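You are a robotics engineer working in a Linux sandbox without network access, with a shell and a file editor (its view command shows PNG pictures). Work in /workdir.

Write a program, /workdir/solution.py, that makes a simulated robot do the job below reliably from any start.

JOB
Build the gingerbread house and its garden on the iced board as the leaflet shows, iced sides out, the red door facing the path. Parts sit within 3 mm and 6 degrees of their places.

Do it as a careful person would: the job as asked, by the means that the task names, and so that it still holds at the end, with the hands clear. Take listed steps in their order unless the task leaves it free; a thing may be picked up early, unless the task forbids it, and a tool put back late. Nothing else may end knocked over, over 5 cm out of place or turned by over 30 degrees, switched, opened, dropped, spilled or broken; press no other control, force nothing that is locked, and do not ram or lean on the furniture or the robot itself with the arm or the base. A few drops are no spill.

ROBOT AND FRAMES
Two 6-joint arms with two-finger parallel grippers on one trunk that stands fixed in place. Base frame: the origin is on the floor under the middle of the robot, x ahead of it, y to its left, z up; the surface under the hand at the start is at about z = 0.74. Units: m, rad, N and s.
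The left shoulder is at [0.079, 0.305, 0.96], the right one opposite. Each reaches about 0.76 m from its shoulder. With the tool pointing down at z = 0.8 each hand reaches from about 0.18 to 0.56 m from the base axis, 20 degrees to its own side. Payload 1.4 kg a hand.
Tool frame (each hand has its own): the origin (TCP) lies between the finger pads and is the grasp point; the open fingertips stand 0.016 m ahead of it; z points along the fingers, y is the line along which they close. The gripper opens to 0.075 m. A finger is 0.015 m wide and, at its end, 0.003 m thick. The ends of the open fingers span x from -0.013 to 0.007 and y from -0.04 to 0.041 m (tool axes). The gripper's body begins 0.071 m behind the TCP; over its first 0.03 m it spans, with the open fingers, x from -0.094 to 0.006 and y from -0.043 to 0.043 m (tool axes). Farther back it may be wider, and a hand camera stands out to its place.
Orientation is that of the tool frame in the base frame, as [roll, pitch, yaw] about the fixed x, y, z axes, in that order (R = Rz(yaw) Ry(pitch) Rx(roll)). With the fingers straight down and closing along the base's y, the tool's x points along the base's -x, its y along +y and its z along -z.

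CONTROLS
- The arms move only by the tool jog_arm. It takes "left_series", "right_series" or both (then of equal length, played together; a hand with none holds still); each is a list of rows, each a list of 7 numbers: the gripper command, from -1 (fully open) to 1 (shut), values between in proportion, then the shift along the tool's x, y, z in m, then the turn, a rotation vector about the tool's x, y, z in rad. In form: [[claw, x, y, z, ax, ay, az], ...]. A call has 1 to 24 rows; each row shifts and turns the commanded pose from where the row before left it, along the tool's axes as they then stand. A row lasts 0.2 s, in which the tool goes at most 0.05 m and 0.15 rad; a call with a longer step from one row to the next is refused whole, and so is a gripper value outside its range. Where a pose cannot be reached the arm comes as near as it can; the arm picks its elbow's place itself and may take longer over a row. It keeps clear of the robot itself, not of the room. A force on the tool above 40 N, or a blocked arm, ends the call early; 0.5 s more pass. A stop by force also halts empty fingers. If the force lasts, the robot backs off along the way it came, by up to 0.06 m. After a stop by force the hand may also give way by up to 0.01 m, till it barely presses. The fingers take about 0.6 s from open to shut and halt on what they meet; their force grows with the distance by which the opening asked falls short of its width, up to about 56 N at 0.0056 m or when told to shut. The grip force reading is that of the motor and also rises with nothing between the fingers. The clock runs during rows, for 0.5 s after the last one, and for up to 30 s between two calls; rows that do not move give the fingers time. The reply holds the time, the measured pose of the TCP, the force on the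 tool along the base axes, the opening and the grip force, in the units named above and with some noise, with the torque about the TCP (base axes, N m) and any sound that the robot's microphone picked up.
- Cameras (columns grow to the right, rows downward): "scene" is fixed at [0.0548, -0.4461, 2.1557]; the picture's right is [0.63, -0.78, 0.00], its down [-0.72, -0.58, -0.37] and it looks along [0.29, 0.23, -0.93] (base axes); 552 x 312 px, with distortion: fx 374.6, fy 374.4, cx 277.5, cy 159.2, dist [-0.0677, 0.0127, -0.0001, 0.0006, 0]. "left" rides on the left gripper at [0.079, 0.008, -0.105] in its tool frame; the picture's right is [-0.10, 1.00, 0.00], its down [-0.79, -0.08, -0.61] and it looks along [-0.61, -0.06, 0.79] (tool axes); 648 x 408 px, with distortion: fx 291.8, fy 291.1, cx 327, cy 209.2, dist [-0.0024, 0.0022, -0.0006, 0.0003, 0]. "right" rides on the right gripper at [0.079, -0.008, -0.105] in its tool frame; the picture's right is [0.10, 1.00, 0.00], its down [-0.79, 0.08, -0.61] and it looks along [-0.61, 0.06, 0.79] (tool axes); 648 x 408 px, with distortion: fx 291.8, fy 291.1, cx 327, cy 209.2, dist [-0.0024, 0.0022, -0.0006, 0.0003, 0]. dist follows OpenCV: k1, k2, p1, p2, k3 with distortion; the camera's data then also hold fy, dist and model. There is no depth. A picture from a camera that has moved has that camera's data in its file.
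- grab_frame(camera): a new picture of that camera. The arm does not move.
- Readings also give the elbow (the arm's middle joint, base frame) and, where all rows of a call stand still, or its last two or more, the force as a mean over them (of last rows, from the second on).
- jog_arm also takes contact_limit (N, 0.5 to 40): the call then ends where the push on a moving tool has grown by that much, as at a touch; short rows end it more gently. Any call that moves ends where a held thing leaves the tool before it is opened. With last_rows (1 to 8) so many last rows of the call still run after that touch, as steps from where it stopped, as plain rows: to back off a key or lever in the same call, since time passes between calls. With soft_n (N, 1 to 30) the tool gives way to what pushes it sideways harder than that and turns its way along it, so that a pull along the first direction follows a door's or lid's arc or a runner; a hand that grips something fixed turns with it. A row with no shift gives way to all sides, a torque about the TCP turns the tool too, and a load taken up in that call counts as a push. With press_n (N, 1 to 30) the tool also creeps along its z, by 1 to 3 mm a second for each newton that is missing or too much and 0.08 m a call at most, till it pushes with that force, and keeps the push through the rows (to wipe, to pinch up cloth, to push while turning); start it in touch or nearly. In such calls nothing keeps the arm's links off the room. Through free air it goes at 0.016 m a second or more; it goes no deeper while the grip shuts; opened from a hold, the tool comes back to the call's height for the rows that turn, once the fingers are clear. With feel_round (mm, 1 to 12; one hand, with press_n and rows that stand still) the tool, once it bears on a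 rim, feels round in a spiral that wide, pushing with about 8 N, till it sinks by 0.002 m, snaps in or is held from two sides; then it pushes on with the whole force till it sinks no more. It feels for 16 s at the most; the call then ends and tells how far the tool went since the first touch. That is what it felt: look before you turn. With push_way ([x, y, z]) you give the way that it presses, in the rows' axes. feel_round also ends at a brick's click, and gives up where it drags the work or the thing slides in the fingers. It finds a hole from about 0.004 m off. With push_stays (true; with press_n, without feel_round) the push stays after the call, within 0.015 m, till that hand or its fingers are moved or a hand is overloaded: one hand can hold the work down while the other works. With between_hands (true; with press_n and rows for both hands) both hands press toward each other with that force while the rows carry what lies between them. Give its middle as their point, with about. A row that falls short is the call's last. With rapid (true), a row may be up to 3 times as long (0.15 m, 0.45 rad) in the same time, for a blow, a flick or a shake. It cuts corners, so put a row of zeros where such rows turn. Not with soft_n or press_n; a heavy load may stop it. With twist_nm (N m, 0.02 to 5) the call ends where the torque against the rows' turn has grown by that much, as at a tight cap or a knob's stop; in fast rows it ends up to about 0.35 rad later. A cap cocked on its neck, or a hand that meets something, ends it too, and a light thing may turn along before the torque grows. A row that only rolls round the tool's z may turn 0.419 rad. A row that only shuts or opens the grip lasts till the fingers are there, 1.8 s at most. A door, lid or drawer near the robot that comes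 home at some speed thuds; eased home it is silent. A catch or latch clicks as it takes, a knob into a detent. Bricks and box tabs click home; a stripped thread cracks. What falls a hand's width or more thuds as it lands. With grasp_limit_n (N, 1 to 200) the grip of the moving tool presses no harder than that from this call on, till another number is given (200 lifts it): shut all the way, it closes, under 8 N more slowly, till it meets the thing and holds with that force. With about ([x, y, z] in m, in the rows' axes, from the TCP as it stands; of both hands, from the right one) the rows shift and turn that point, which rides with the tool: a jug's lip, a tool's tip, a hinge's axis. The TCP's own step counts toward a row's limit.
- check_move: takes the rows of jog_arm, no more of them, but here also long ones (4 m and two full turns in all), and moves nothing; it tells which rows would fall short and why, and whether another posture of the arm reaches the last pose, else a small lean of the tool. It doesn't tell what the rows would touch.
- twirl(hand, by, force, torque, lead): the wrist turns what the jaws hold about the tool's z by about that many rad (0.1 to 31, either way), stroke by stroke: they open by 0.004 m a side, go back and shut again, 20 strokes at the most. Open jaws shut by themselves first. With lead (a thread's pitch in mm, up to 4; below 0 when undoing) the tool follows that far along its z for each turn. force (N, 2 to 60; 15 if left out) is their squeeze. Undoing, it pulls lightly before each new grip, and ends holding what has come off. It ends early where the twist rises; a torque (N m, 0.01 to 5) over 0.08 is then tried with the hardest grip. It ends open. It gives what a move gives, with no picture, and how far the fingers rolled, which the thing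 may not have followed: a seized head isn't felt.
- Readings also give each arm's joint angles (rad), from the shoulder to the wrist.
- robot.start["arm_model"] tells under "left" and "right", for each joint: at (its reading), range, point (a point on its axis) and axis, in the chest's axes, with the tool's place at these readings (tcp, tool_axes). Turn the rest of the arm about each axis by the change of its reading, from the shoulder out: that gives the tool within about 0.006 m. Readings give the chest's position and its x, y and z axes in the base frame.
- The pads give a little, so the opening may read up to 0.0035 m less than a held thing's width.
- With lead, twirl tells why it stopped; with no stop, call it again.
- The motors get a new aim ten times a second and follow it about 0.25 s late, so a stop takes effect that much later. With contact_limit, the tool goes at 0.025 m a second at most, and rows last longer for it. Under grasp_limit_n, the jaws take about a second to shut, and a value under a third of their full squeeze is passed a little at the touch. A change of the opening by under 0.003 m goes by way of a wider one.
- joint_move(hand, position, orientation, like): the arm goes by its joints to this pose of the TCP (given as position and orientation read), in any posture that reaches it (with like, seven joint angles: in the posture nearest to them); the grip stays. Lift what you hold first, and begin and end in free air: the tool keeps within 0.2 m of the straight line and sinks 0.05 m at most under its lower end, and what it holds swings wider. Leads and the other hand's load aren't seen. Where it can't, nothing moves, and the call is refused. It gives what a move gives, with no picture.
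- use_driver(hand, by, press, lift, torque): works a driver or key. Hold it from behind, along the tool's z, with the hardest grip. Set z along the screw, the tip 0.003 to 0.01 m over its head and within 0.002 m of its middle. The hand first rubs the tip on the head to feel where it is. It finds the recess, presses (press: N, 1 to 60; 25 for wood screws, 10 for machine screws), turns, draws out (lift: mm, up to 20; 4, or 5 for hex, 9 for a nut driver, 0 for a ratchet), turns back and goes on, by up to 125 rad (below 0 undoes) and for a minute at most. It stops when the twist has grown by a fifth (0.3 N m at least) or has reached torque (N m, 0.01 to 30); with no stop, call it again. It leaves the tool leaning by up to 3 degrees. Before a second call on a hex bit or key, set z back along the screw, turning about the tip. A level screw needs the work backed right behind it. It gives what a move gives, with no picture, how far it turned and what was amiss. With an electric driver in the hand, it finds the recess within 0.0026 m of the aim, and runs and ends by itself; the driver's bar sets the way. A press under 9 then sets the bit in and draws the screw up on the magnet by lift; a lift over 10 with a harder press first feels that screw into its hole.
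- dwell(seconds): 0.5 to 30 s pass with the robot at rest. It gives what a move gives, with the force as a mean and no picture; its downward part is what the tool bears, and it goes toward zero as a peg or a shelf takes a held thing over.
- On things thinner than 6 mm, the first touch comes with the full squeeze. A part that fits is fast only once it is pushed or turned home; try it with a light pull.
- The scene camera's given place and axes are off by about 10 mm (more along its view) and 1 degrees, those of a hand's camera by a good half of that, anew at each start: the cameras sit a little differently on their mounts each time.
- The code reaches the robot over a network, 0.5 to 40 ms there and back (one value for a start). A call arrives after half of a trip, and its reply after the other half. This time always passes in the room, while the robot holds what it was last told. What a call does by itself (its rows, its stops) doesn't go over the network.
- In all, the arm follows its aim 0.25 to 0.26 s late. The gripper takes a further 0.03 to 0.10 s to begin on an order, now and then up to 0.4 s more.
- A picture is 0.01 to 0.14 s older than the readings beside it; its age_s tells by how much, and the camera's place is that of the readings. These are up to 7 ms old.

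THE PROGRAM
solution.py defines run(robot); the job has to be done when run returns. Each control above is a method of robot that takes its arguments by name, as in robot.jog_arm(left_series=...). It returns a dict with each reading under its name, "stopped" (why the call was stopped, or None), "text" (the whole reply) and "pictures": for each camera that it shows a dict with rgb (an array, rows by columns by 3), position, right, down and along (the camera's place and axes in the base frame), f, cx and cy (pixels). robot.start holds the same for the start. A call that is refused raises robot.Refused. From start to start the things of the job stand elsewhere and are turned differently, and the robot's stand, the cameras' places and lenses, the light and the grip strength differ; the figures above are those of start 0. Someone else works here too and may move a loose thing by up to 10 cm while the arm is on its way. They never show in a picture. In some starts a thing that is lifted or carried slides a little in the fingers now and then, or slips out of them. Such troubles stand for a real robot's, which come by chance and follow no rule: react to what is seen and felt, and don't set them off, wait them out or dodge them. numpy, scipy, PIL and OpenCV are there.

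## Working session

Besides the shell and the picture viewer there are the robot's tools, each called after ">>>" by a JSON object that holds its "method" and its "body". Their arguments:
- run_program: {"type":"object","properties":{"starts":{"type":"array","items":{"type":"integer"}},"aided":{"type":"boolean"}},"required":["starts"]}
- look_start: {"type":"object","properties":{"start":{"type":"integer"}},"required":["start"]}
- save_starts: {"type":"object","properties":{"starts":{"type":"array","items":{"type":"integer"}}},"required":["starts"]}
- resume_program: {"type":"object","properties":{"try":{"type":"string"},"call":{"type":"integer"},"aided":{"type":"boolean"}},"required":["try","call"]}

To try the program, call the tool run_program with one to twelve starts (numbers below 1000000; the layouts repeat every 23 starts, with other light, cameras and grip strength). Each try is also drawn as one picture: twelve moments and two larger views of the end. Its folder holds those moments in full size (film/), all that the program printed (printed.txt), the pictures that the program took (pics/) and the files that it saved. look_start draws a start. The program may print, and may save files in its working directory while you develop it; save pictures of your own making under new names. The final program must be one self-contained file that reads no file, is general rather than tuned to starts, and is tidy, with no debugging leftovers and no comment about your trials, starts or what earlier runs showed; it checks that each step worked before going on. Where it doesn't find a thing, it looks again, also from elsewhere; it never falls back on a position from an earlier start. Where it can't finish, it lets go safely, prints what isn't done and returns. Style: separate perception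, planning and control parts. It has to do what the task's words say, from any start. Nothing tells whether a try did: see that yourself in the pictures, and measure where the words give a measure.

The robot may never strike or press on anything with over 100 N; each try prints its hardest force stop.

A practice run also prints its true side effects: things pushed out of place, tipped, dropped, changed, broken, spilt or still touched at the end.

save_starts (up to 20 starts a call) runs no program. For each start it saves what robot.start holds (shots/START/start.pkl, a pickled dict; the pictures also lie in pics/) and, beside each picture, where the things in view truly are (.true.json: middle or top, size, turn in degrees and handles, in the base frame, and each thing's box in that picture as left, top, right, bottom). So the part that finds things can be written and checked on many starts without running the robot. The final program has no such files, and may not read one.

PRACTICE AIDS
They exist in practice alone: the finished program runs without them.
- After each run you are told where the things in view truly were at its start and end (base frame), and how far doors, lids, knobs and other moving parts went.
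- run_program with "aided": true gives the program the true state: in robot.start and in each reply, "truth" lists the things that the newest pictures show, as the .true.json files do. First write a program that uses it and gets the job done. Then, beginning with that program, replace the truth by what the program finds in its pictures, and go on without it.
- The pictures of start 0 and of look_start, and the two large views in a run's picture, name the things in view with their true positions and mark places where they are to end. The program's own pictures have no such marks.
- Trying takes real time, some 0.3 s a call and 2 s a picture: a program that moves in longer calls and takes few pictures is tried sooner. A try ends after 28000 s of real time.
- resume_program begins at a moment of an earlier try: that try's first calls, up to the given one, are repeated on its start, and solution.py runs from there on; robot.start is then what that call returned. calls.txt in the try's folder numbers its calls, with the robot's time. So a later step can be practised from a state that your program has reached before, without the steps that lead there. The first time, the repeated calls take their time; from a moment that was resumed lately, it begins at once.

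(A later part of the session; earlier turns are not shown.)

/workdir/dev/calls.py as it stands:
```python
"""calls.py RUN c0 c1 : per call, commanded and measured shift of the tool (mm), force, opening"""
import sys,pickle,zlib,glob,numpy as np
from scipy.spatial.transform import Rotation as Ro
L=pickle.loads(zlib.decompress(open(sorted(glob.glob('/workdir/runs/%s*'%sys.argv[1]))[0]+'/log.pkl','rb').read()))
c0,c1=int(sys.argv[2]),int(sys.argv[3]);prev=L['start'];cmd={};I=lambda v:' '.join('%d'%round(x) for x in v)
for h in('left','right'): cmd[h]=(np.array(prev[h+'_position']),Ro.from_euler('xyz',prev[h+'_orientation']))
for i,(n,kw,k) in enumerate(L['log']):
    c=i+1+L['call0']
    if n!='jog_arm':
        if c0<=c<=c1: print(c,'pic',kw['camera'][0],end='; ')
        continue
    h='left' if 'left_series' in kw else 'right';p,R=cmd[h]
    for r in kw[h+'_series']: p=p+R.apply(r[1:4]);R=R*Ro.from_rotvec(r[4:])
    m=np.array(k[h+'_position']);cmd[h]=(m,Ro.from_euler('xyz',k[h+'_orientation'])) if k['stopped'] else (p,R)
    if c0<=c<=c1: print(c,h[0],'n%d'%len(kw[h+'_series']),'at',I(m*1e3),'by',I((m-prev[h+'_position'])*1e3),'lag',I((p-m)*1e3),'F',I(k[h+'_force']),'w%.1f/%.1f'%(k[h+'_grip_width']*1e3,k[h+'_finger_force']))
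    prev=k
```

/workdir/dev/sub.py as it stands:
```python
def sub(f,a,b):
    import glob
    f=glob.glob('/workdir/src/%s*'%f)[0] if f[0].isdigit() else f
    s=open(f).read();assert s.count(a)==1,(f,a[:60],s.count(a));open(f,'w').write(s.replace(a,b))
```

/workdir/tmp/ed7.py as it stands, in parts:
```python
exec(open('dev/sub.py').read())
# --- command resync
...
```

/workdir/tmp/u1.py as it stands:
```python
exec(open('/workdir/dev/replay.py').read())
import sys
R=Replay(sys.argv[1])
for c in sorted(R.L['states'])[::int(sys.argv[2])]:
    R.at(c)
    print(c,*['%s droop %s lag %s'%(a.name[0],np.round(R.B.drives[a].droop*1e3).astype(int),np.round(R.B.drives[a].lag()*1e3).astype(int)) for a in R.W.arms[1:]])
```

>>> {"method": "run_program", "body": {"starts": [1,3,7,16,17,19,2,5,8,11,12,13], "aided": true}}

```text
start 1: the program ran to its end; ended at 1159 s after 740 calls; force stops 0; side effects: none; picture: runs/051_start1/film.png
truly, at the start (base frame, m): gingerbread door gable middle [0.607, 0.392, 0.806], turned -76.0 degrees; gingerbread window gable middle [0.642, 0.254, 0.806], turned -76.0 degrees; gingerbread side wall middle [0.502, 0.365, 0.775], turned -76.0 degrees; gingerbread side wall middle [0.537, 0.228, 0.775], turned -76.0 degrees; gingerbread roof panel middle [0.554, 0.379, 0.79], turned -76.0 degrees; gingerbread roof panel middle [0.59, 0.241, 0.79], turned -76.0 degrees; peppermint stick middle [0.582, -0.381, 0.771], turned 4.0 degrees; tall gingerbread tree middle [0.527, -0.306, 0.791], turned -86.0 degrees; small gingerbread tree middle [0.532, -0.38, 0.781], turned -86.0 degrees; gingerbread fence middle [0.473, -0.308, 0.769], turned -86.0 degrees; gingerbread fence middle [0.478, -0.385, 0.769], turned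 -86.0 degrees; candy cane middle [0.482, -0.45, 0.784], turned -86.0 degrees; candy cane middle [0.537, -0.457, 0.784], turned -86.0 degrees; garden piece rack middle [0.53, -0.384, 0.755], turned -86.0 degrees; wall panel rack middle [0.572, 0.31, 0.749], turned -76.0 degrees
truly, at the end (base frame, m): gingerbread door gable middle [0.5, -0.05, 0.815], turned -90.0 degrees; gingerbread window gable middle [0.58, -0.05, 0.814], turned 90.0 degrees; gingerbread side wall middle [0.541, -0.008, 0.795], turned -180.0 degrees; gingerbread side wall middle [0.541, -0.092, 0.795], turned 0.0 degrees; gingerbread roof panel middle [0.54, -0.016, 0.845], turned 180.0 degrees; gingerbread roof panel middle [0.54, -0.084, 0.845], turned 0.0 degrees; peppermint stick middle [0.535, -0.05, 0.88], turned 90.0 degrees; tall gingerbread tree middle [0.52, -0.311, 0.791], turned -89.0 degrees; small gingerbread tree middle [0.521, -0.385, 0.781], turned -89.0 degrees; gingerbread fence middle [0.466, -0.31, 0.769], turned -89.0 degrees; gingerbread fence middle [0.466, -0.388, 0.769], turned -89.0 degrees; candy cane middle [0.468, -0.452, 0.784], turned -89.0 degrees; candy cane middle [0.522, -0.461, 0.784], turned -89.0 degrees
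  !! call 412 STOPPED stopped in row 14 (right hand): the held thing left the tool; the commanded pose is now the measured one
   SLID fit101 [  0   0   0  63   3 -40]
Trying again: the right hand does not get round the cane.
Trying again: the right hand does not get round the cane.
Trying again: the right hand does not get round the cane.
 s581(0.5 -2.5 17.1) p582(-1.5 0.2 12.4)F4 p584(-0.8 -0.0 11.5)F4 s586(-1.4 -3.2 11.4) p588(-0.6 1.9 12.4)F4 p590(0.9 2.7 12.4)F5 s592(-0.5 -2.1 10.9)
Trying again: no way to bring the left cane to its place.
Trying again: no way to bring the left cane to its place.
Trying again: no way to bring the left cane to its place.
== call 740 t=1159 real=1598 end; pictures 221
MISSING ['ridge', 'left cane', 'right cane', 'left tree', 'right tree', 'left fence', 'right fence'] cpu 155

start 3: the program ran to its end; ended at 1301 s after 822 calls; force stops 0; side effects: none; picture: runs/051_start3/film.png
truly, at the start (base frame, m): gingerbread door gable middle [0.532, 0.384, 0.806], turned -108.0 degrees; gingerbread window gable middle [0.487, 0.25, 0.806], turned -108.0 degrees; gingerbread side wall middle [0.43, 0.419, 0.775], turned -108.0 degrees; gingerbread side wall middle [0.385, 0.284, 0.775], turned -108.0 degrees; gingerbread roof panel middle [0.481, 0.401, 0.79], turned -108.0 degrees; gingerbread roof panel middle [0.436, 0.267, 0.79], turned -108.0 degrees; peppermint stick middle [0.619, -0.291, 0.771], turned 17.0 degrees; tall gingerbread tree middle [0.548, -0.232, 0.791], turned -73.0 degrees; small gingerbread tree middle [0.57, -0.302, 0.781], turned -73.0 degrees; gingerbread fence middle [0.496, -0.246, 0.769], turned -73.0 degrees; gingerbread fence middle [0.519, -0.32, 0.769], turned -73.0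 degrees; candy cane middle [0.538, -0.382, 0.784], turned -73.0 degrees; candy cane middle [0.593, -0.376, 0.784], turned -73.0 degrees; wall panel rack middle [0.459, 0.334, 0.749], turned -108.0 degrees; garden piece rack middle [0.569, -0.307, 0.755], turned -73.0 degrees
truly, at the end (base frame, m): gingerbread door gable middle [0.55, 0.001, 0.815], turned -89.0 degrees; gingerbread window gable middle [0.63, 0.001, 0.814], turned 91.0 degrees; gingerbread side wall middle [0.591, -0.041, 0.795], turned 0.0 degrees; gingerbread side wall middle [0.59, 0.043, 0.795], turned -180.0 degrees; gingerbread roof panel middle [0.592, -0.034, 0.845], turned 0.0 degrees; gingerbread roof panel middle [0.59, 0.035, 0.845], turned 180.0 degrees; peppermint stick middle [0.59, 0.001, 0.88], turned -90.0 degrees; tall gingerbread tree middle [0.51, 0.088, 0.799], turned -91.0 degrees; small gingerbread tree middle [0.51, -0.089, 0.789], turned -90.0 degrees; gingerbread fence middle [0.463, 0.058, 0.777], turned -90.0 degrees; gingerbread fence middle [0.463, -0.058, 0.777], turned -90.0 degrees; candy cane middle [0.502, 0.045, 0.792], turned 87.0 degrees; candy cane middle [0.501, -0.045, 0.792], turned -91.0 degrees; wall panel rack middle [0.459, 0.334, 0.749], turned -108.0 degrees
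   SLID fit34 [-2  0  3  3 -7  0]
Trying again: the right hand does not get round the stick.
   SLID fit87 [  0   2   0 138  -2 -70]
   SLID fit141 [  -1   -1    1 -159  -32 -110]
   SLID fit147 [  0   0  -3  84  10 -24]
   SLID fit150 [   0   -1    1 -139  -30  -99]
   SLID fit157 [-2  0  3 14  2 24]
   TRACK FAILED    fit176 N 613r 614l: cane 166/0.32, right finger 136/0.85, right finger 57/0.98, left finger 41/0.54, left finger 43/0.60 | left han
== call 822 t=1301 real=1679 end; pictures 247
MISSING [] cpu 137

start 7: the program ran to its end; ended at 1177 s after 756 calls; force stops 0; side effects: none; picture: runs/051_start7/film.png
truly, at the start (base frame, m): gingerbread door gable middle [0.632, 0.411, 0.806], turned -116.0 degrees; gingerbread window gable middle [0.57, 0.283, 0.806], turned -116.0 degrees; gingerbread side wall middle [0.535, 0.458, 0.775], turned -116.0 degrees; gingerbread side wall middle [0.473, 0.331, 0.775], turned -116.0 degrees; gingerbread roof panel middle [0.584, 0.435, 0.79], turned -116.0 degrees; gingerbread roof panel middle [0.522, 0.307, 0.79], turned -116.0 degrees; peppermint stick middle [0.498, -0.231, 0.771], turned 24.0 degrees; tall gingerbread tree middle [0.421, -0.179, 0.791], turned -66.0 degrees; small gingerbread tree middle [0.451, -0.247, 0.781], turned -66.0 degrees; gingerbread fence middle [0.371, -0.199, 0.769], turned -66.0 degrees; gingerbread fence middle [0.402, -0.271, 0.769], turned -66.0 degrees; candy cane middle [0.428, -0.33, 0.784], turned -66.0 degrees; candy cane middle [0.481, -0.318, 0.784], turned -66.0 degrees; garden piece rack middle [0.45, -0.252, 0.755], turned -66.0 degrees; wall panel rack middle [0.553, 0.371, 0.749], turned -116.0 degrees
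truly, at the end (base frame, m): gingerbread door gable middle [0.55, 0.051, 0.814], turned -90.0 degrees; gingerbread window gable middle [0.63, 0.05, 0.814], turned 90.0 degrees; gingerbread side wall middle [0.59, 0.008, 0.795], turned 0.0 degrees; gingerbread side wall middle [0.591, 0.091, 0.795], turned 180.0 degrees; gingerbread roof panel middle [0.59, 0.016, 0.845], turned 0.0 degrees; gingerbread roof panel middle [0.59, 0.085, 0.845], turned 180.0 degrees; peppermint stick middle [0.591, 0.05, 0.88], turned 90.0 degrees; tall gingerbread tree middle [0.51, 0.138, 0.799], turned -90.0 degrees; small gingerbread tree middle [0.51, -0.038, 0.789], turned -91.0 degrees; gingerbread fence middle [0.463, 0.108, 0.777], turned -90.0 degrees; gingerbread fence middle [0.463, -0.007, 0.777], turned -90.0 degrees; candy cane middle [0.502, 0.095, 0.792], turned 85.0 degrees; candy cane middle [0.501, 0.005, 0.792], turned -91.0 degrees; garden piece rack middle [0.45, -0.251, 0.755], turned -66.0 degrees
   SLID fit122 [   0   -1    2 -124  -41  -86]
   SLID fit136 [   0   -1    2 -103  -17  -77]
   SLID fit180 [-2  0 -3  4 39 12]
== call 756 t=1177 real=1608 end; pictures 231
MISSING [] cpu 106

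start 16: the program ran to its end; ended at 1412 s after 896 calls; force stops 0; side effects: none; picture: runs/051_start16/film.png
truly, at the start (base frame, m): gingerbread door gable middle [0.564, 0.227, 0.806], turned -113.0 degrees; gingerbread window gable middle [0.509, 0.096, 0.806], turned -113.0 degrees; gingerbread side wall middle [0.465, 0.269, 0.775], turned -113.0 degrees; gingerbread side wall middle [0.41, 0.138, 0.775], turned -113.0 degrees; gingerbread roof panel middle [0.515, 0.248, 0.79], turned -113.0 degrees; gingerbread roof panel middle [0.46, 0.117, 0.79], turned -113.0 degrees; peppermint stick middle [0.553, -0.478, 0.771], turned 3.0 degrees; tall gingerbread tree middle [0.499, -0.403, 0.791], turned -87.0 degrees; small gingerbread tree middle [0.502, -0.477, 0.781], turned -87.0 degrees; gingerbread fence middle [0.445, -0.403, 0.769], turned -87.0 degrees; gingerbread fence middle [0.449, -0.481, 0.769], turned -87.0 degrees; candy cane middle [0.452, -0.546, 0.784], turned -87.0 degrees; candy cane middle [0.506, -0.553, 0.784], turned -87.0 degrees; wall panel rack middle [0.487, 0.182, 0.749], turned -113.0 degrees; garden piece rack middle [0.501, -0.481, 0.755], turned -87.0 degrees
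truly, at the end (base frame, m): gingerbread door gable middle [0.55, -0.15, 0.814], turned -89.0 degrees; gingerbread window gable middle [0.63, -0.15, 0.814], turned 91.0 degrees; gingerbread side wall middle [0.591, -0.192, 0.795], turned 0.0 degrees; gingerbread side wall middle [0.59, -0.108, 0.795], turned -179.0 degrees; gingerbread roof panel middle [0.59, -0.184, 0.845], turned 0.0 degrees; gingerbread roof panel middle [0.591, -0.116, 0.845], turned -180.0 degrees; peppermint stick middle [0.59, -0.15, 0.88], turned 89.0 degrees; tall gingerbread tree middle [0.51, -0.062, 0.799], turned -89.0 degrees; small gingerbread tree middle [0.51, -0.237, 0.789], turned -91.0 degrees; gingerbread fence middle [0.463, -0.092, 0.777], turned -90.0 degrees; gingerbread fence middle [0.463, -0.208, 0.777], turned -91.0 degrees; candy cane middle [0.501, -0.105, 0.792], turned 90.0 degrees; candy cane middle [0.501, -0.195, 0.792], turned -91.0 degrees
  !! call 402 STOPPED stopped in row 2 (right hand): the held thing left the tool; the commanded pose is now the measured one
   SLID fit169 [  0   0  -4  13 -13  25]
   TRACK FAILED    fit184 N 456r 457l: cane 74/0.46, board 1374/0.91, door gable 216/0.75, window gable 17/0.94, roof 767/0.96, roof 1628/0.90, wall 4
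 s457(-0.1 4.1 20.5) p458(-0.8 2.7 12.4)F6 p460(0.7 0.2 11.9)F7 s462(0.2 1.6 12.1) p464(0.6 0.3 11.9)F7 p466(0.4 -0.6 11.2)F6 s468(0.2 0.7 11.6) p470(
 s474(-0.1 -1.7 11.5) p476(-1.8 1.7 11.5)F5 p478(0.3 0.5 11.0)F6   TRACK FAILED    fit216 N 479r 480l: cane 67/0.39, board 1317/0.88, door gable 196/0
 s480(-0.5 1.8 11.2) p482(2.0 -1.8 10.6)F5 p484(0.3 -2.4 10.5)F5   TRACK FAILED    fit224 N 485r 486l: cane 48/0.62, board 1339/0.88, door gable 183/0
 s518(-1.8 0.9 15.9) p519(-2.8 3.1 9.6)F3 p521(0.1 -0.7 8.9)F5 s523(-2.0 -1.0 9.7) p525(0.8 -1.1 9.4)F4 p527(-0.0 1.0 9.9)F4 s529(-1.3 1.3 10.0) p531(
   SLID fit347 [  3   0  -1 -27  59   7]
   SLID fit362 [ -1   0  -6   2 -32  -8]
== call 896 t=1412 real=1916 end; pictures 278
MISSING [] cpu 190

start 17: the program ran to its end; ended at 1415 s after 856 calls; force stops 0; side effects: none; picture: runs/051_start17/film.png
truly, at the start (base frame, m): gingerbread door gable middle [0.557, 0.309, 0.806], turned -74.0 degrees; gingerbread window gable middle [0.595, 0.172, 0.806], turned -74.0 degrees; gingerbread side wall middle [0.453, 0.28, 0.775], turned -74.0 degrees; gingerbread side wall middle [0.491, 0.143, 0.775], turned -74.0 degrees; gingerbread roof panel middle [0.505, 0.295, 0.79], turned -74.0 degrees; gingerbread roof panel middle [0.543, 0.158, 0.79], turned -74.0 degrees; peppermint stick middle [0.596, -0.403, 0.771], turned -14.0 degrees; tall gingerbread tree middle [0.566, -0.315, 0.791], turned -104.0 degrees; small gingerbread tree middle [0.548, -0.387, 0.781], turned -104.0 degrees; gingerbread fence middle [0.514, -0.3, 0.769], turned -104.0 degrees; gingerbread fence middle [0.495, -0.375, 0.769], turned -104.0 degrees; candy cane middle [0.48, -0.438, 0.784], turned -104.0 degrees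; candy cane middle [0.529, -0.461, 0.784], turned -104.0 degrees; wall panel rack middle [0.524, 0.226, 0.749], turned -74.0 degrees; garden piece rack middle [0.545, -0.39, 0.755], turned -104.0 degrees
truly, at the end (base frame, m): gingerbread door gable middle [0.55, -0.1, 0.815], turned -90.0 degrees; gingerbread window gable middle [0.629, -0.099, 0.815], turned 90.0 degrees; gingerbread side wall middle [0.59, -0.057, 0.795], turned 180.0 degrees; gingerbread side wall middle [0.589, -0.141, 0.795], turned 0.0 degrees; gingerbread roof panel middle [0.589, -0.065, 0.845], turned -180.0 degrees; gingerbread roof panel middle [0.589, -0.134, 0.845], turned 0.0 degrees; peppermint stick middle [0.59, -0.099, 0.88], turned 90.0 degrees; tall gingerbread tree middle [0.51, -0.012, 0.799], turned -89.0 degrees; small gingerbread tree middle [0.51, -0.188, 0.789], turned -91.0 degrees; gingerbread fence middle [0.463, -0.158, 0.777], turned -90.0 degrees; gingerbread fence middle [0.463, -0.041, 0.777], turned -90.0 degrees; candy cane middle [0.502, -0.055, 0.792], turned 89.0 degrees; candy cane middle [0.501, -0.145, 0.792], turned -90.0 degrees; garden piece rack middle [0.525, -0.39, 0.755], turned -106.0 degrees
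   SLID fit102 [ 1  0  3  0 -6  8]
  !! call 536 STOPPED stopped in row 3 (right hand): the held thing left the tool; the commanded pose is now the measured one
Trying again: the cane sticks.
== call 856 t=1415 real=1784 end; pictures 245
MISSING [] cpu 129

start 19: the program ran to its end; ended at 1107 s after 685 calls; force stops 0; side effects: none; picture: runs/051_start19/film.png
truly, at the start (base frame, m): gingerbread door gable middle [0.476, 0.324, 0.806], turned -105.0 degrees; gingerbread window gable middle [0.439, 0.187, 0.806], turned -105.0 degrees; gingerbread side wall middle [0.372, 0.353, 0.775], turned -105.0 degrees; gingerbread side wall middle [0.334, 0.216, 0.775], turned -105.0 degrees; gingerbread roof panel middle [0.424, 0.338, 0.79], turned -105.0 degrees; gingerbread roof panel middle [0.386, 0.202, 0.79], turned -105.0 degrees; peppermint stick middle [0.574, -0.386, 0.771], turned -4.0 degrees; tall gingerbread tree middle [0.529, -0.305, 0.791], turned -94.0 degrees; small gingerbread tree middle [0.524, -0.379, 0.781], turned -94.0 degrees; gingerbread fence middle [0.475, -0.3, 0.769], turned -94.0 degrees; gingerbread fence middle [0.47, -0.377, 0.769], turned -94.0 degrees; candy cane middle [0.466, -0.442, 0.784], turned -94.0 degrees; candy cane middle [0.519, -0.456, 0.784], turned -94.0 degrees; wall panel rack middle [0.405, 0.27, 0.749], turned -105.0 degrees; garden piece rack middle [0.522, -0.383, 0.755], turned -94.0 degrees; iced house board middle [0.555, -0.05, 0.753], turned -90.0 degrees
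truly, at the end (base frame, m): gingerbread door gable middle [0.55, -0.05, 0.814], turned -89.0 degrees; gingerbread window gable middle [0.63, -0.05, 0.814], turned 91.0 degrees; gingerbread side wall middle [0.591, -0.092, 0.795], turned 0.0 degrees; gingerbread side wall middle [0.59, -0.009, 0.795], turned -180.0 degrees; gingerbread roof panel middle [0.589, -0.084, 0.845], turned 0.0 degrees; gingerbread roof panel middle [0.591, -0.016, 0.845], turned 180.0 degrees; peppermint stick middle [0.59, -0.05, 0.88], turned -90.0 degrees; tall gingerbread tree middle [0.51, 0.038, 0.799], turned -91.0 degrees; small gingerbread tree middle [0.51, -0.137, 0.789], turned -90.0 degrees; gingerbread fence middle [0.463, 0.008, 0.777], turned -91.0 degrees; gingerbread fence middle [0.463, -0.108, 0.777], turned -90.0 degrees; candy cane middle [0.501, -0.005, 0.792], turned 90.0 degrees; candy cane middle [0.501, -0.095, 0.792], turned -90.0 degrees; wall panel rack middle [0.405, 0.27, 0.749], turned -105.0 degrees; garden piece rack middle [0.504, -0.386, 0.755], turned -96.0 degrees
   SLID fit23 [ -4   0  -3   3 -67   3]
   SLID fit109 [  0   0   1  50  -1 -41]
== call 685 t=1107 real=1457 end; pictures 202
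MISSING [] cpu 108

start 2: the program ran to its end; ended at 1062 s after 667 calls; force stops 0; side effects: none; picture: runs/051_start2/film.png
truly, at the start (base frame, m): gingerbread door gable middle [0.514, 0.335, 0.806], turned -79.0 degrees; gingerbread window gable middle [0.542, 0.195, 0.806], turned -79.0 degrees; gingerbread side wall middle [0.408, 0.313, 0.775], turned -79.0 degrees; gingerbread side wall middle [0.436, 0.174, 0.775], turned -79.0 degrees; gingerbread roof panel middle [0.461, 0.324, 0.79], turned -79.0 degrees; gingerbread roof panel middle [0.489, 0.185, 0.79], turned -79.0 degrees; peppermint stick middle [0.53, -0.442, 0.771], turned -8.0 degrees; tall gingerbread tree middle [0.49, -0.358, 0.791], turned -98.0 degrees; small gingerbread tree middle [0.481, -0.432, 0.781], turned -98.0 degrees; gingerbread fence middle [0.437, -0.349, 0.769], turned -98.0 degrees; gingerbread fence middle [0.427, -0.427, 0.769], turned -98.0 degrees; candy cane middle [0.418, -0.491, 0.784], turned -98.0 degrees; candy cane middle [0.47, -0.508, 0.784], turned -98.0 degrees; wall panel rack middle [0.475, 0.254, 0.749], turned -79.0 degrees; garden piece rack middle [0.478, -0.435, 0.755], turned -98.0 degrees
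truly, at the end (base frame, m): gingerbread door gable middle [0.5, -0.1, 0.815], turned -89.0 degrees; gingerbread window gable middle [0.58, -0.099, 0.815], turned 91.0 degrees; gingerbread side wall middle [0.54, -0.057, 0.795], turned -180.0 degrees; gingerbread side wall middle [0.541, -0.141, 0.795], turned 0.0 degrees; gingerbread roof panel middle [0.541, -0.065, 0.845], turned -180.0 degrees; gingerbread roof panel middle [0.54, -0.134, 0.845], turned 0.0 degrees; peppermint stick middle [0.539, -0.099, 0.88], turned -90.0 degrees; tall gingerbread tree middle [0.46, -0.012, 0.799], turned -90.0 degrees; small gingerbread tree middle [0.46, -0.187, 0.789], turned -91.0 degrees; gingerbread fence middle [0.413, -0.041, 0.777], turned -90.0 degrees; gingerbread fence middle [0.413, -0.158, 0.777], turned -90.0 degrees; candy cane middle [0.451, -0.055, 0.792], turned 89.0 degrees; candy cane middle [0.451, -0.145, 0.792], turned -89.0 degrees; garden piece rack middle [0.479, -0.435, 0.755], turned -98.0 degrees; wall panel rack middle [0.476, 0.254, 0.749], turned -79.0 degrees
   SLID fit16 [-1  0  4 -1 -8 12]
Trying again: the right hand does not get round the wall.
   SLID fit111 [  2   1   2  84  -1 -42]
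== call 667 t=1062 real=1434 end; pictures 206
MISSING [] cpu 97

start 5: the program ran to its end; ended at 1216 s after 771 calls; force stops 0; side effects: none; picture: runs/051_start5/film.png
truly, at the start (base frame, m): gingerbread door gable middle [0.537, 0.451, 0.806], turned -62.0 degrees; gingerbread window gable middle [0.603, 0.325, 0.806], turned -62.0 degrees; gingerbread side wall middle [0.442, 0.401, 0.775], turned -62.0 degrees; gingerbread side wall middle [0.508, 0.275, 0.775], turned -62.0 degrees; gingerbread roof panel middle [0.489, 0.426, 0.79], turned -62.0 degrees; gingerbread roof panel middle [0.555, 0.3, 0.79], turned -62.0 degrees; peppermint stick middle [0.601, -0.332, 0.771], turned -11.0 degrees; tall gingerbread tree middle [0.568, -0.245, 0.791], turned -101.0 degrees; small gingerbread tree middle [0.553, -0.318, 0.781], turned -101.0 degrees; gingerbread fence middle [0.515, -0.233, 0.769], turned -101.0 degrees; gingerbread fence middle [0.5, -0.309, 0.769], turned -101.0 degrees; candy cane middle [0.487, -0.373, 0.784], turned -101.0 degrees; candy cane middle [0.538, -0.393, 0.784], turned -101.0 degrees; iced house board middle [0.505, 0.0, 0.753], turned -90.0 degrees; wall panel rack middle [0.522, 0.363, 0.749], turned -62.0 degrees; garden piece rack middle [0.55, -0.321, 0.755], turned -101.0 degrees
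truly, at the end (base frame, m): gingerbread door gable middle [0.5, 0.001, 0.814], turned -90.0 degrees; gingerbread window gable middle [0.58, 0.0, 0.814], turned 90.0 degrees; gingerbread side wall middle [0.54, 0.042, 0.795], turned 180.0 degrees; gingerbread side wall middle [0.54, -0.042, 0.795], turned 0.0 degrees; gingerbread roof panel middle [0.541, 0.034, 0.845], turned 179.0 degrees; gingerbread roof panel middle [0.54, -0.034, 0.845], turned -1.0 degrees; peppermint stick middle [0.539, 0.0, 0.88], turned -93.0 degrees; tall gingerbread tree middle [0.46, 0.088, 0.799], turned -90.0 degrees; small gingerbread tree middle [0.46, -0.088, 0.789], turned -91.0 degrees; gingerbread fence middle [0.413, 0.058, 0.777], turned -91.0 degrees; gingerbread fence middle [0.413, -0.058, 0.777], turned -91.0 degrees; candy cane middle [0.451, 0.045, 0.792], turned 90.0 degrees; candy cane middle [0.451, -0.045, 0.792], turned -90.0 degrees; wall panel rack middle [0.523, 0.364, 0.749], turned -62.0 degrees
Trying again: the left hand does not get round the roof.
   SLID fit80 [ -1  -1   1 -77   1  77]
Trying again: the left hand does not get round the cane.
 s561(0.6 1.0 18.3) p562(-2.5 1.6 8.6)F5 p563(-5.7 1.8 6.8)F5 p565(-1.7 -0.2 4.0)F4 p566(-3.1 1.0 3.3)F4   SLID fit129 [   4    0    5    3 -216   -9]
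   SLID fit155 [ -3   0  -2 -16  -7  -2]
== call 771 t=1216 real=1624 end; pictures 230
MISSING [] cpu 129

start 8: the program ran to its end; ended at 905 s after 577 calls; force stops 0; side effects: none; picture: runs/051_start8/film.png
truly, at the start (base frame, m): gingerbread door gable middle [0.497, 0.427, 0.806], turned -85.0 degrees; gingerbread window gable middle [0.51, 0.286, 0.806], turned -85.0 degrees; gingerbread side wall middle [0.389, 0.417, 0.775], turned -85.0 degrees; gingerbread side wall middle [0.402, 0.276, 0.775], turned -85.0 degrees; gingerbread roof panel middle [0.443, 0.422, 0.79], turned -85.0 degrees; gingerbread roof panel middle [0.456, 0.281, 0.79], turned -85.0 degrees; peppermint stick middle [0.476, -0.328, 0.771], turned 4.0 degrees; tall gingerbread tree middle [0.421, -0.254, 0.791], turned -86.0 degrees; small gingerbread tree middle [0.426, -0.327, 0.781], turned -86.0 degrees; gingerbread fence middle [0.367, -0.255, 0.769], turned -86.0 degrees; gingerbread fence middle [0.372, -0.333, 0.769], turned -86.0 degrees; candy cane middle [0.377, -0.398, 0.784], turned -86.0 degrees; candy cane middle [0.432, -0.404, 0.784], turned -86.0 degrees; wall panel rack middle [0.45, 0.351, 0.749], turned -85.0 degrees; garden piece rack middle [0.424, -0.332, 0.755], turned -86.0 degrees; iced house board middle [0.505, 0.0, 0.753], turned -90.0 degrees
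truly, at the end (base frame, m): gingerbread door gable middle [0.501, 0.0, 0.815], turned -90.0 degrees; gingerbread window gable middle [0.58, 0.0, 0.814], turned 90.0 degrees; gingerbread side wall middle [0.54, 0.042, 0.795], turned 180.0 degrees; gingerbread side wall middle [0.54, -0.042, 0.795], turned 0.0 degrees; gingerbread roof panel middle [0.54, 0.034, 0.845], turned 180.0 degrees; gingerbread roof panel middle [0.539, -0.034, 0.845], turned 0.0 degrees; peppermint stick middle [0.54, 0.0, 0.88], turned 94.0 degrees; tall gingerbread tree middle [0.46, 0.087, 0.799], turned -90.0 degrees; small gingerbread tree middle [0.46, -0.088, 0.789], turned -91.0 degrees; gingerbread fence middle [0.413, 0.058, 0.777], turned -90.0 degrees; gingerbread fence middle [0.413, -0.058, 0.777], turned -90.0 degrees; candy cane middle [0.451, 0.045, 0.792], turned 90.0 degrees; candy cane middle [0.451, -0.045, 0.792], turned -91.0 degrees; garden piece rack middle [0.424, -0.332, 0.755], turned -86.0 degrees; wall panel rack middle [0.449, 0.352, 0.749], turned -85.0 degrees
   SLID fit26 [  1   0   0   6 -67   7]
   SLID fit77 [  0   1   0  93   2 -42]
== call 577 t=905 real=1279 end; pictures 191
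MISSING [] cpu 93

start 11: the program ran to its end; ended at 1482 s after 933 calls; force stops 0; side effects: none; picture: runs/051_start11/film.png
truly, at the start (base frame, m): gingerbread door gable middle [0.551, 0.471, 0.806], turned -89.0 degrees; gingerbread window gable middle [0.553, 0.329, 0.806], turned -89.0 degrees; gingerbread side wall middle [0.443, 0.47, 0.775], turned -89.0 degrees; gingerbread side wall middle [0.445, 0.328, 0.775], turned -89.0 degrees; gingerbread roof panel middle [0.497, 0.47, 0.79], turned -89.0 degrees; gingerbread roof panel middle [0.499, 0.328, 0.79], turned -89.0 degrees; peppermint stick middle [0.545, -0.267, 0.771], turned 9.0 degrees; tall gingerbread tree middle [0.483, -0.198, 0.791], turned -81.0 degrees; small gingerbread tree middle [0.495, -0.271, 0.781], turned -81.0 degrees; gingerbread fence middle [0.429, -0.205, 0.769], turned -81.0 degrees; gingerbread fence middle [0.442, -0.282, 0.769], turned -81.0 degrees; candy cane middle [0.453, -0.346, 0.784], turned -81.0 degrees; candy cane middle [0.508, -0.347, 0.784], turned -81.0 degrees; garden piece rack middle [0.494, -0.275, 0.755], turned -81.0 degrees; wall panel rack middle [0.498, 0.399, 0.749], turned -89.0 degrees
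truly, at the end (base frame, m): gingerbread door gable middle [0.5, 0.051, 0.814], turned -90.0 degrees; gingerbread window gable middle [0.58, 0.05, 0.814], turned 90.0 degrees; gingerbread side wall middle [0.54, 0.093, 0.795], turned 180.0 degrees; gingerbread side wall middle [0.539, 0.009, 0.795], turned 0.0 degrees; gingerbread roof panel middle [0.54, 0.016, 0.845], turned 0.0 degrees; gingerbread roof panel middle [0.541, 0.085, 0.845], turned 180.0 degrees; peppermint stick middle [0.54, 0.05, 0.88], turned -90.0 degrees; tall gingerbread tree middle [0.46, 0.137, 0.799], turned -90.0 degrees; small gingerbread tree middle [0.46, -0.038, 0.789], turned -92.0 degrees; gingerbread fence middle [0.413, 0.108, 0.777], turned -90.0 degrees; gingerbread fence middle [0.413, -0.008, 0.777], turned -91.0 degrees; candy cane middle [0.451, 0.095, 0.792], turned 89.0 degrees; candy cane middle [0.451, 0.005, 0.792], turned -91.0 degrees; garden piece rack middle [0.491, -0.276, 0.755], turned -81.0 degrees; wall panel rack middle [0.498, 0.399, 0.749], turned -89.0 degrees
 s373(-0.0 -2.6 19.1) p374(-0.0 2.6 10.9)F5 p376(2.1 0.6 10.6)F5 s378(-0.4 -3.3 10.4) p380(-0.6 1.1 10.9)F4 p382(4.4 1.0 10.2)F6 s384(2.2 -2.1 10.0) p
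 s435(1.0 0.2 23.0) p436(1.2 -0.6 10.3)F2 p438(0.4 0.4 10.4)F3 s440(-1.3 -1.4 10.9) p442(2.8 2.1 11.3)F3 p444(-0.9 1.8 11.3)F3 s446(-2.5 0.2 11.0) p44
  !! call 584 right hand out of reach, approached as far as the arm can: row 10 (row 10: joint 4 at its end (1 is at the shoulder); short by 0.006 m a
Trying again: the right arm cannot get there.
   TRACK FAILED    fit197 N 722r 723l: tall tree 86/0.50, right finger 70/0.97, right finger 122/0.77, left finger 78/0.69, left finger 133/0.83 | rig
   TRACK FAILED    fit232 N 777r 778l: tall tree 87/0.43, right finger 56/0.84, right finger 82/0.84, left finger 85/0.74, left finger 57/0.60 | left 
== call 933 t=1482 real=2037 end; pictures 285
MISSING [] cpu 147

start 12: the program ran to its end; ended at 1009 s after 631 calls; force stops 0; side effects: none; picture: runs/051_start12/film.png
truly, at the start (base frame, m): gingerbread door gable middle [0.408, 0.36, 0.806], turned -74.0 degrees; gingerbread window gable middle [0.446, 0.224, 0.806], turned -74.0 degrees; gingerbread side wall middle [0.304, 0.331, 0.775], turned -74.0 degrees; gingerbread side wall middle [0.342, 0.194, 0.775], turned -74.0 degrees; gingerbread roof panel middle [0.356, 0.346, 0.79], turned -74.0 degrees; gingerbread roof panel middle [0.394, 0.209, 0.79], turned -74.0 degrees; peppermint stick middle [0.613, -0.374, 0.771], turned -5.0 degrees; tall gingerbread tree middle [0.569, -0.292, 0.791], turned -95.0 degrees; small gingerbread tree middle [0.563, -0.366, 0.781], turned -95.0 degrees; gingerbread fence middle [0.516, -0.286, 0.769], turned -95.0 degrees; gingerbread fence middle [0.509, -0.364, 0.769], turned -95.0 degrees; candy cane middle [0.504, -0.428, 0.784], turned -95.0 degrees; candy cane middle [0.557, -0.443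, 0.784], turned -95.0 degrees; wall panel rack middle [0.375, 0.277, 0.749], turned -74.0 degrees; garden piece rack middle [0.561, -0.37, 0.755], turned -95.0 degrees
truly, at the end (base frame, m): gingerbread door gable middle [0.5, -0.05, 0.814], turned -89.0 degrees; gingerbread window gable middle [0.58, -0.05, 0.814], turned 90.0 degrees; gingerbread side wall middle [0.54, -0.008, 0.795], turned -180.0 degrees; gingerbread side wall middle [0.541, -0.092, 0.795], turned 0.0 degrees; gingerbread roof panel middle [0.539, -0.084, 0.845], turned 0.0 degrees; gingerbread roof panel middle [0.54, -0.015, 0.845], turned 180.0 degrees; peppermint stick middle [0.54, -0.05, 0.88], turned 90.0 degrees; tall gingerbread tree middle [0.46, 0.038, 0.799], turned -89.0 degrees; small gingerbread tree middle [0.46, -0.138, 0.789], turned -91.0 degrees; gingerbread fence middle [0.413, 0.009, 0.777], turned -90.0 degrees; gingerbread fence middle [0.413, -0.108, 0.777], turned -91.0 degrees; candy cane middle [0.451, -0.005, 0.792], turned 89.0 degrees; candy cane middle [0.451, -0.095, 0.792], turned -90.0 degrees; wall panel rack middle [0.376, 0.278, 0.749], turned -74.0 degrees
 s93(-1.3 -0.9 17.1) p94(-1.5 -2.7 7.4)F5 p95(-0.3 -2.0 4.4)F5 p97(-1.2 0.9 3.5)F2 p98(-1.0 -0.0 -4.2)F1   SLID fit25 [2 0 6 3 5 0]
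   SLID fit92 [  1   1   0  77   0 -40]
== call 631 t=1009 real=1422 end; pictures 194
MISSING [] cpu 108

start 13: the program ran to its end; ended at 1067 s after 669 calls; force stops 0; side effects: none; picture: runs/051_start13/film.png
truly, at the start (base frame, m): gingerbread door gable middle [0.475, 0.388, 0.806], turned -65.0 degrees; gingerbread window gable middle [0.535, 0.259, 0.806], turned -65.0 degrees; gingerbread side wall middle [0.377, 0.342, 0.775], turned -65.0 degrees; gingerbread side wall middle [0.437, 0.214, 0.775], turned -65.0 degrees; gingerbread roof panel middle [0.426, 0.365, 0.79], turned -65.0 degrees; gingerbread roof panel middle [0.486, 0.236, 0.79], turned -65.0 degrees; peppermint stick middle [0.503, -0.372, 0.771], turned -4.0 degrees; tall gingerbread tree middle [0.459, -0.291, 0.791], turned -94.0 degrees; small gingerbread tree middle [0.454, -0.364, 0.781], turned -94.0 degrees; gingerbread fence middle [0.406, -0.285, 0.769], turned -94.0 degrees; gingerbread fence middle [0.4, -0.362, 0.769], turned -94.0 degrees; candy cane middle [0.395, -0.427, 0.784], turned -94.0 degrees; candy cane middle [0.448, -0.441, 0.784], turned -94.0 degrees; wall panel rack middle [0.456, 0.301, 0.749], turned -65.0 degrees; garden piece rack middle [0.452, -0.368, 0.755], turned -94.0 degrees
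truly, at the end (base frame, m): gingerbread door gable middle [0.5, -0.05, 0.814], turned -90.0 degrees; gingerbread window gable middle [0.58, -0.05, 0.814], turned 90.0 degrees; gingerbread side wall middle [0.54, -0.008, 0.795], turned -180.0 degrees; gingerbread side wall middle [0.541, -0.092, 0.795], turned 0.0 degrees; gingerbread roof panel middle [0.541, -0.016, 0.845], turned 180.0 degrees; gingerbread roof panel middle [0.541, -0.084, 0.845], turned 0.0 degrees; peppermint stick middle [0.539, -0.05, 0.88], turned -90.0 degrees; tall gingerbread tree middle [0.46, 0.038, 0.799], turned -89.0 degrees; small gingerbread tree middle [0.46, -0.137, 0.789], turned -91.0 degrees; gingerbread fence middle [0.413, 0.008, 0.777], turned -90.0 degrees; gingerbread fence middle [0.413, -0.108, 0.777], turned -90.0 degrees; candy cane middle [0.451, -0.005, 0.792], turned 89.0 degrees; candy cane middle [0.451, -0.095, 0.792], turned -90.0 degrees; garden piece rack middle [0.451, -0.368, 0.755], turned -94.0 degrees; wall panel rack middle [0.456, 0.301, 0.749], turned -65.0 degrees
Trying again: the left hand does not get round the window gable.
   TRACK FAILED    fit60 N 206r 207l: wall 77/0.45, right finger 77/0.83, left finger 75/0.72, left finger 94/0.64 | right hand 1.1/4, wall 2.7/23
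Trying again: the right hand does not see the wall.
   SLID fit90 [ 0  0 -4  1 10  0]
   SLID fit93 [  2   0   1   3 -85   0]
   SLID fit103 [  0   1   0  84  -2 -44]
   SLID fit118 [-4  0  0 11 89 11]
== call 669 t=1067 real=1451 end; pictures 207
MISSING [] cpu 102
```

```bash
cd /workdir && awk '/== .*right roof/{f=1} f' runs/051_start1/notes.txt | sed 's/\(TRACK FAILED.\{90\}\).*/\1/' | cut -c1-330 | head -50; echo ------; awk '/== .*ridge/{f=1} /== .*right cane/{f=0} f' runs/051_start7/notes.txt | cut -c1-250
```

```text
== call 366 t=581 real=874 right roof
 > 366 shove garden rack [  0. -30.   0.   0.   0.   0.]
 > 386 locate garden rack 
 > take 1.7 r(w11 0,13 z+5+0-9 y+0+10+0 c1.1)
   405 pinch right 10.8 -> 10.6 mm 3.3 N
 > insert 0.6 
  !! call 412 STOPPED stopped in row 14 (right hand): the held thing left the tool; the commanded pose is now the measured one
   SLID fit101 [  0   0   0  63   3 -40]
 s419(1.8 -2.5 -2.3 ~1.3) p420(1.1 2.3 -3.1)F3 s422(1.8 2.6 -2.4 ~0.6) s425(1.8 2.9 -2.3 ~0.5) s428(1.9 2.7 -2.4 ~0.7) s431(1.5 2.0 -2.3) s434(0.8 1.0 -2.2) s437(-3.2 -1.1 -2.2) placed441(-0.8 -2.9 0.0)
 > 441 inspect  
   misses back gable(-0.7 1.5 0.3) front gable(-0.2 2.0 0.0) left wall(0.1 1.5 -0.0) right wall(-0.8 1.4 0.3) left roof(-1.2 5.2 0.0) right roof(0.8 3.7 -0.2) ridge(-0.7 -2.1 -0.5)
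== call 449 t=730 real=1098 ridge
 > 449 adjust left roof 
 s464(-1.7 5.4 0.3) s467(-1.4 1.6 -0.2) s470(-1.2 0.7 -0.3) s473(-1.0 -0.0 -0.5) s476(-1.0 -0.1 -0.6) s479(-1.0 -0.0 -0.7) s482(-1.0 0.4 -0.6) placed486(-1.4 -0.0 0.3)
 > 486 inspect  
   misses back gable(-0.3 -0.6 0.6) front gable(0.0 0.1 -0.0) left wall(-0.1 1.0 -0.0) right wall(-1.0 1.2 0.2) left roof(-1.2 0.3 0.1) right roof(1.0 0.2 -0.2) ridge(0.0 -5.7 -0.8)
== call 496 t=795 real=1193 left roof
 > 496 adjust ridge 
 > 496 adjust ridge 
 > 496 adjust ridge 
 > take VIA 4.3 r(w8 6,60 z+0+0-10 y+0+10+0 c0.4)
Trying again: the right hand does not get round the cane.
 > take VIA 5.7 r(w8 1,31 z-3+0-10 y+0+10+0 c1.8)
Trying again: the right hand does not get round the cane.
 > take VIA 6.4 r(w8 7,60 z-3+0-10 y+0+10+0 c2.6)
 > take VIA 5.1 r(w8 7,60 z-5+0-9 y+0-10+0 c1.1)
Trying again: the right hand does not get round the cane.
 > take VIA 5.9 r(w8 7,60 z-5+0-9 y+0+10+0 c1.7)
 > insert VIA 4.2 
 s581(0.5 -2.5 17.1) p582(-1.5 0.2 12.4)F4 p584(-0.8 -0.0 11.5)F4 s586(-1.4 -3.2 11.4) p588(-0.6 1.9 12.4)F4 p590(0.9 2.7 12.4)F5 s592(-0.5 -2.1 10.9) p594(-1.1 2.2 11.7)F4 p596(1.2 2.1 11.6)F4 s598(-1.1 -3.1 10.6) p600(2.1 2.6 10.8)F4 p602(-0.8 1.3 11.3)F5   SLID fit192 [ 0  0  0  3 63  4]
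 s604(-3.1 -3.7 10.4) p606(0.3 3.0 11.0)F4 p608(-0.9 3.1 11.2)F4 s610(-2.5 -1.2 10.4) p612(0.2 2.1 11.2)F4 p614(1.7 1.6 11.2)F4   SLID fit194 [ 0  0  0  3 63  4]
 s616(-0.7 -3.5 10.1) p618(-0.0 1.8 10.7)F4 p620(3.3 2.4 10.5)F4   SLID fit195 [-1  0  0  4 77  4]
 s622(0.5 -3.5 10.2) p624(0.9 4.2 11.4)F3 p626(1.7 1.3 11.4)F4   SLID fit196 [-1  0  0  3 72  2]
 s628(-1.0 -3.9 10.3) p630(1.3 4.3 11.5)F4 p632(-0.4 3.5 11.1)F3   SLID fit197 [-1  0  0  7 67  6]
 s634(-2.6 -1.7 10.2)Trying again: the right cane does not go in.
 > insert VIA 4.9 
Trying again: no way to bring the left cane to its place.
Trying again: no way to bring the left cane to its place.
Trying again: no way to bring the left cane to its place.
Trying again: no way to bring the left cane to its place.
 > hand_over VIA 10.3 l(w8 -2,12 z+4-9+0 y-9-4+0 c1.3)
 > hand_over VIA 4.6 r(w8 5,60 z+5+0-9 y+0-10+0 c0.4)
 > insert VIA 0.2 
 s689(-0.2 1.1 19.6) p690(0.7 2.1 4.0)F0 p691(0.8 2.7 0.7)F3 s693(-0.0 0.3 0.3)== call 695 t=1087 real=1551 cane
 > 695 shove panel rack [  19.   64.    0.   -0.    0. -112.]
 > 716 locate panel rack 
 > 718 shove garden rack [ 0. 25.  0.  0.  0.  7.]
 > 736 locate garden rack 
== call 740 t=1159 real=1598 end; pictures 221
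MISSING ['ridge', 'left cane', 'right cane', 'left tree', 'right tree', 'left fence', 'right fence'] cpu 155
------
== call 386 t=613 real=884 ridge
 > take 14.7 r(w8 5,60 z+5+0-9 y+0+10+0 c0.3) l(w8 0,13 z+0+10-3 y+10+0+0 c1.3) r(w8 -4,43 z+8-3-5 y+4+9+0 c3.5)
 > hand_over 14.4 l(w8 0,13 z+0+10-3 y+10+0+0 c1.3)
 > hand_over 8.5 r(w8 -4,43 z+8-3-5 y+4+9+0 c3.5)
 > insert 0.6 
   SLID fit122 [   0   -1    2 -124  -41  -86]
 > hand_over 15.1 l(w8 0,13 z+0+10-3 y+10+0+0 c1.3)
 > hand_over 8.3 r(w8 -4,43 z+8-3-5 y+4+9+0 c3.3)
 > insert 0.5 
   SLID fit136 [   0   -1    2 -103  -17  -77]
 s497(-1.4 1.0 19.0) p498(-3.0 3.0 12.1)F2 p500(-1.4 2.9 11.8)F2 s502(-2.3 3.9 11.7) p504(0.9 -1.6 5.4)F2 p505(0.7 -1.1 -0.4)F4 s507(0.2 0.1 -0.1) placed511(-0.9 0.8 -0.7)
== call 511 t=808 real=1163 left cane
 > take 10.8 r(w8 5,60 z+5+0-9 y+0+10+0 c0.3) l(w8 -0,13 z+0-10-3 y-10+0+0 c1.3) r(w8 8,59 z-9+0-5 y+0-10+0 c0.6)
 > hand_over 10.4 l(w8 -0,13 z+0-10-3 y-10+0+0 c1.3)
 > hand_over 4.8 r(w8 8,59 z-9+0-5 y+0-10+0 c0.6)
 > insert 0.3 
 s575(1.4 1.3 19.5) p576(0.5 2.4 11.9)F4 p578(-0.2 1.6 12.3)F2 s580(-1.7 2.6 11.6) p582(0.9 -1.6 10.0)F2 p584(0.9 -1.0 6.3)F2 p585(0.9 -0.7 0.2)F2 s587(0.2 -0.1 -0.4) placed591(1.3 0.0 -0.6)
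```

View /workdir/runs/051_start1/film.png

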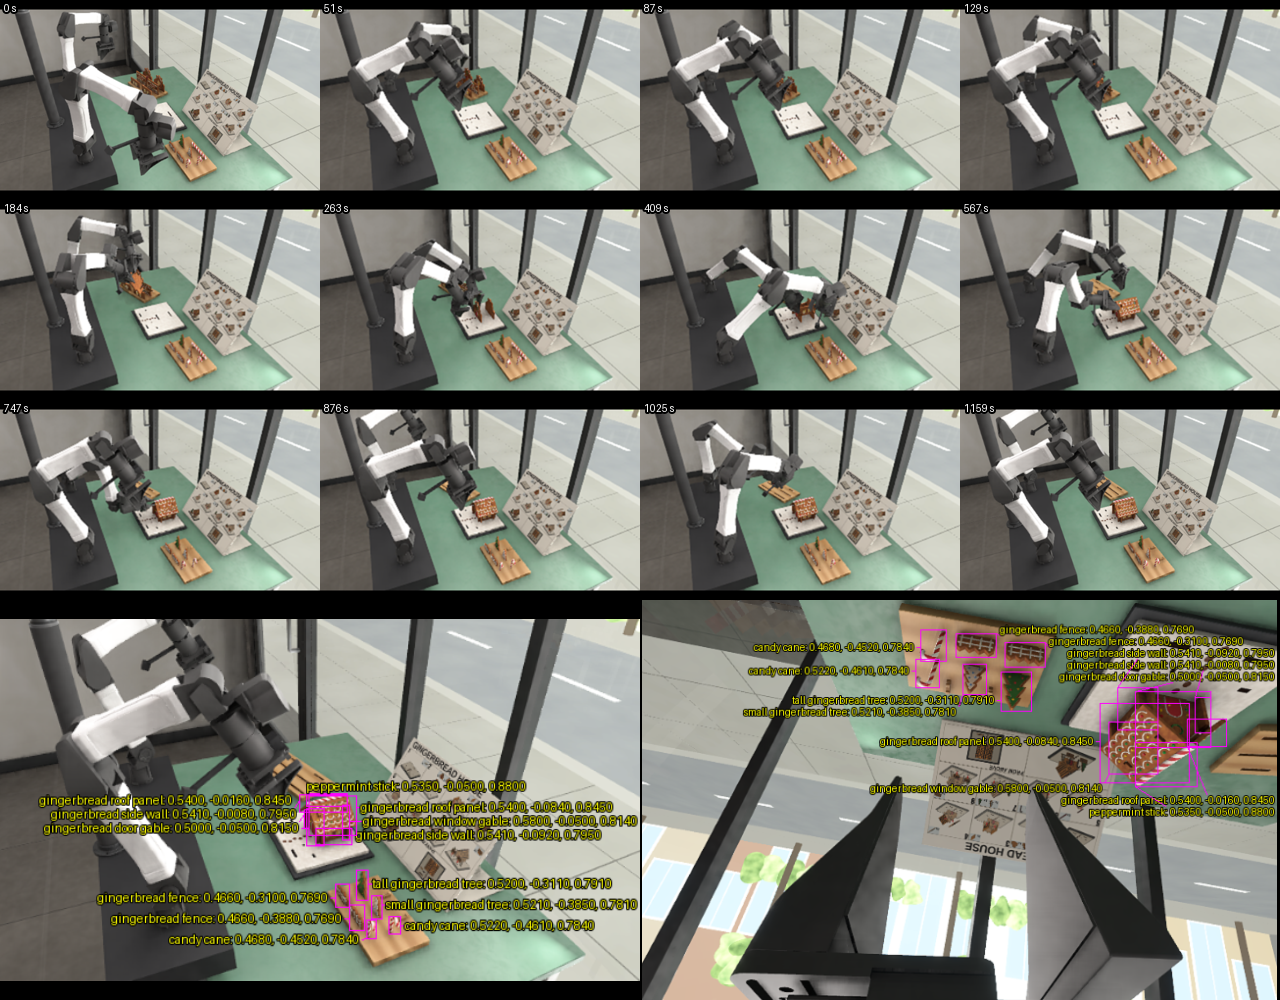

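```bash
cd /workdir && python3 - <<'E'
exec(open('dev/sub.py').read())
sub('dev/calls.py',"""    if n!='jog_arm':
""","""    if n=='joint_move':
        cmd[kw['hand']]=(np.array(kw['position']),Ro.from_euler('xyz',kw['orientation']))
        if c0<=c<=c1: print(c,'SYNC',I(np.array(kw['position'])*1e3),'->',I(np.array(k[kw['hand']+'_position'])*1e3))
        prev=k;continue
    if n!='jog_arm':
""")
E
python3 dev/calls.py 051_start1 405 425; python3 tmp/u1.py 051_start1 2 | tail -22
```

```text
405 r n2 at 558 -381 782 by 0 0 0 lag 1 -1 0 F 1 0 0 w10.6/3.3
406 r n4 at 557 -382 785 by -1 -1 3 lag 6 0 12 F 2 1 0 w10.6/2.5
407 r n4 at 559 -382 795 by 2 1 10 lag 5 -1 10 F -1 0 0 w10.6/2.8
408 r n3 at 557 -382 797 by -2 0 2 lag 7 -1 12 F 0 0 0 w10.6/2.8
409 r n4 at 556 -382 803 by -2 0 6 lag 6 0 12 F 0 1 -2 w10.6/3.1
410 l n18 at 274 366 1128 by -266 380 186 lag -5 2 1 F 1 0 0 w75.1/0.0
411 r n16 at 543 -47 934 by -13 335 131 lag 2 3 12 F 0 0 -1 w10.6/3.4
412 l n20 at 467 195 1014 by 194 -171 -113 lag -1 -125 -53 F -1 0 -1 w75.1/0.1
413 SYNC 467 195 1014 -> 467 196 1014
414 l n9 at 468 72 966 by 1 -124 -48 lag -2 -2 -5 F 0 0 0 w75.1/0.0
415 pic r; 416 pic l; 417 r n8 at 539 -54 894 by -4 -6 -41 lag 4 4 16 F 3 2 2 w10.5/2.7
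418 pic r; 419 pic l; 420 r n5 at 544 -54 893 by 5 0 -1 lag 0 2 4 F -1 0 3 w10.6/3.0
421 pic r; 422 pic l; 423 r n4 at 542 -52 893 by -1 2 0 lag -1 6 6 F 0 0 2 w10.5/3.1
424 pic r; 425 pic l; 5 r droop [ 1  1 -3  1  1  0] lag [  4  13   7 -12  -6  -9]
10 r droop [ 2  2 -3  1  1  1] lag [ -1 -11  -4   8 -10  -5]
43 r droop [ 2  2 -3  1  1  1] lag [  1 -10   5   5  -9  -5]
83 r droop [ 0  0 -4 -2  1  0] lag [-1  1  3 -3 -3  2]
121 r droop [-1  1 -4 -4  2  1] lag [ 0  1  1 -1 -2 -1]
156 r droop [ 0  1 -2 -5  1  1] lag [  4  11  13 -19   8   6]
191 r droop [ 0  0 -1 -3 -1  0] lag [-1  1  0  2  1  2]
234 r droop [ 0  0 -3 -4  1  1] lag [  0 -17   7  16   4   4]
256 r droop [ 1  4 -5  0  1 -1] lag [-2  4 -5  4 -2 -4]
289 r droop [-2 -1  0 -3 -3 -2] lag [0 1 1 0 1 0]
324 r droop [-2  0 -3 -4 -3 -1] lag [ -1 -16   8  15  -2  -7]
366 r droop [-4 -2 -2 -4 -4 -6] lag [ 0 -9 16 -7  3  2]
409 r droop [ -2  13 -18   3  -1  -4] lag [  2 -28  -2   1  -1  -6]
496 r droop [-10   2 -11  -6 -15 -18] lag [-33 -11  16   2 -23 -13]
528 r droop [  7  18 -32  10 -20 -13] lag [  2  -5 -54  35  10  -6]
550 r droop [  3  12 -17   3 -14  -3] lag [-7  4  1  7 24 -5]
636 r droop [  1   9 -15   8  -7  -3] lag [ -6 -26  -5   7  15   0]
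658 r droop [  1   6 -12   5  -6  -1] lag [ -6 -16 -11  16  -6 -13]
695 r droop [ 2  2 -9  0  0 -1] lag [  2 -21  -6  15  10   5]
738 r droop [ 0 -1 -4  0  1  0] lag [ 3 12 -8 12 11  8]
```

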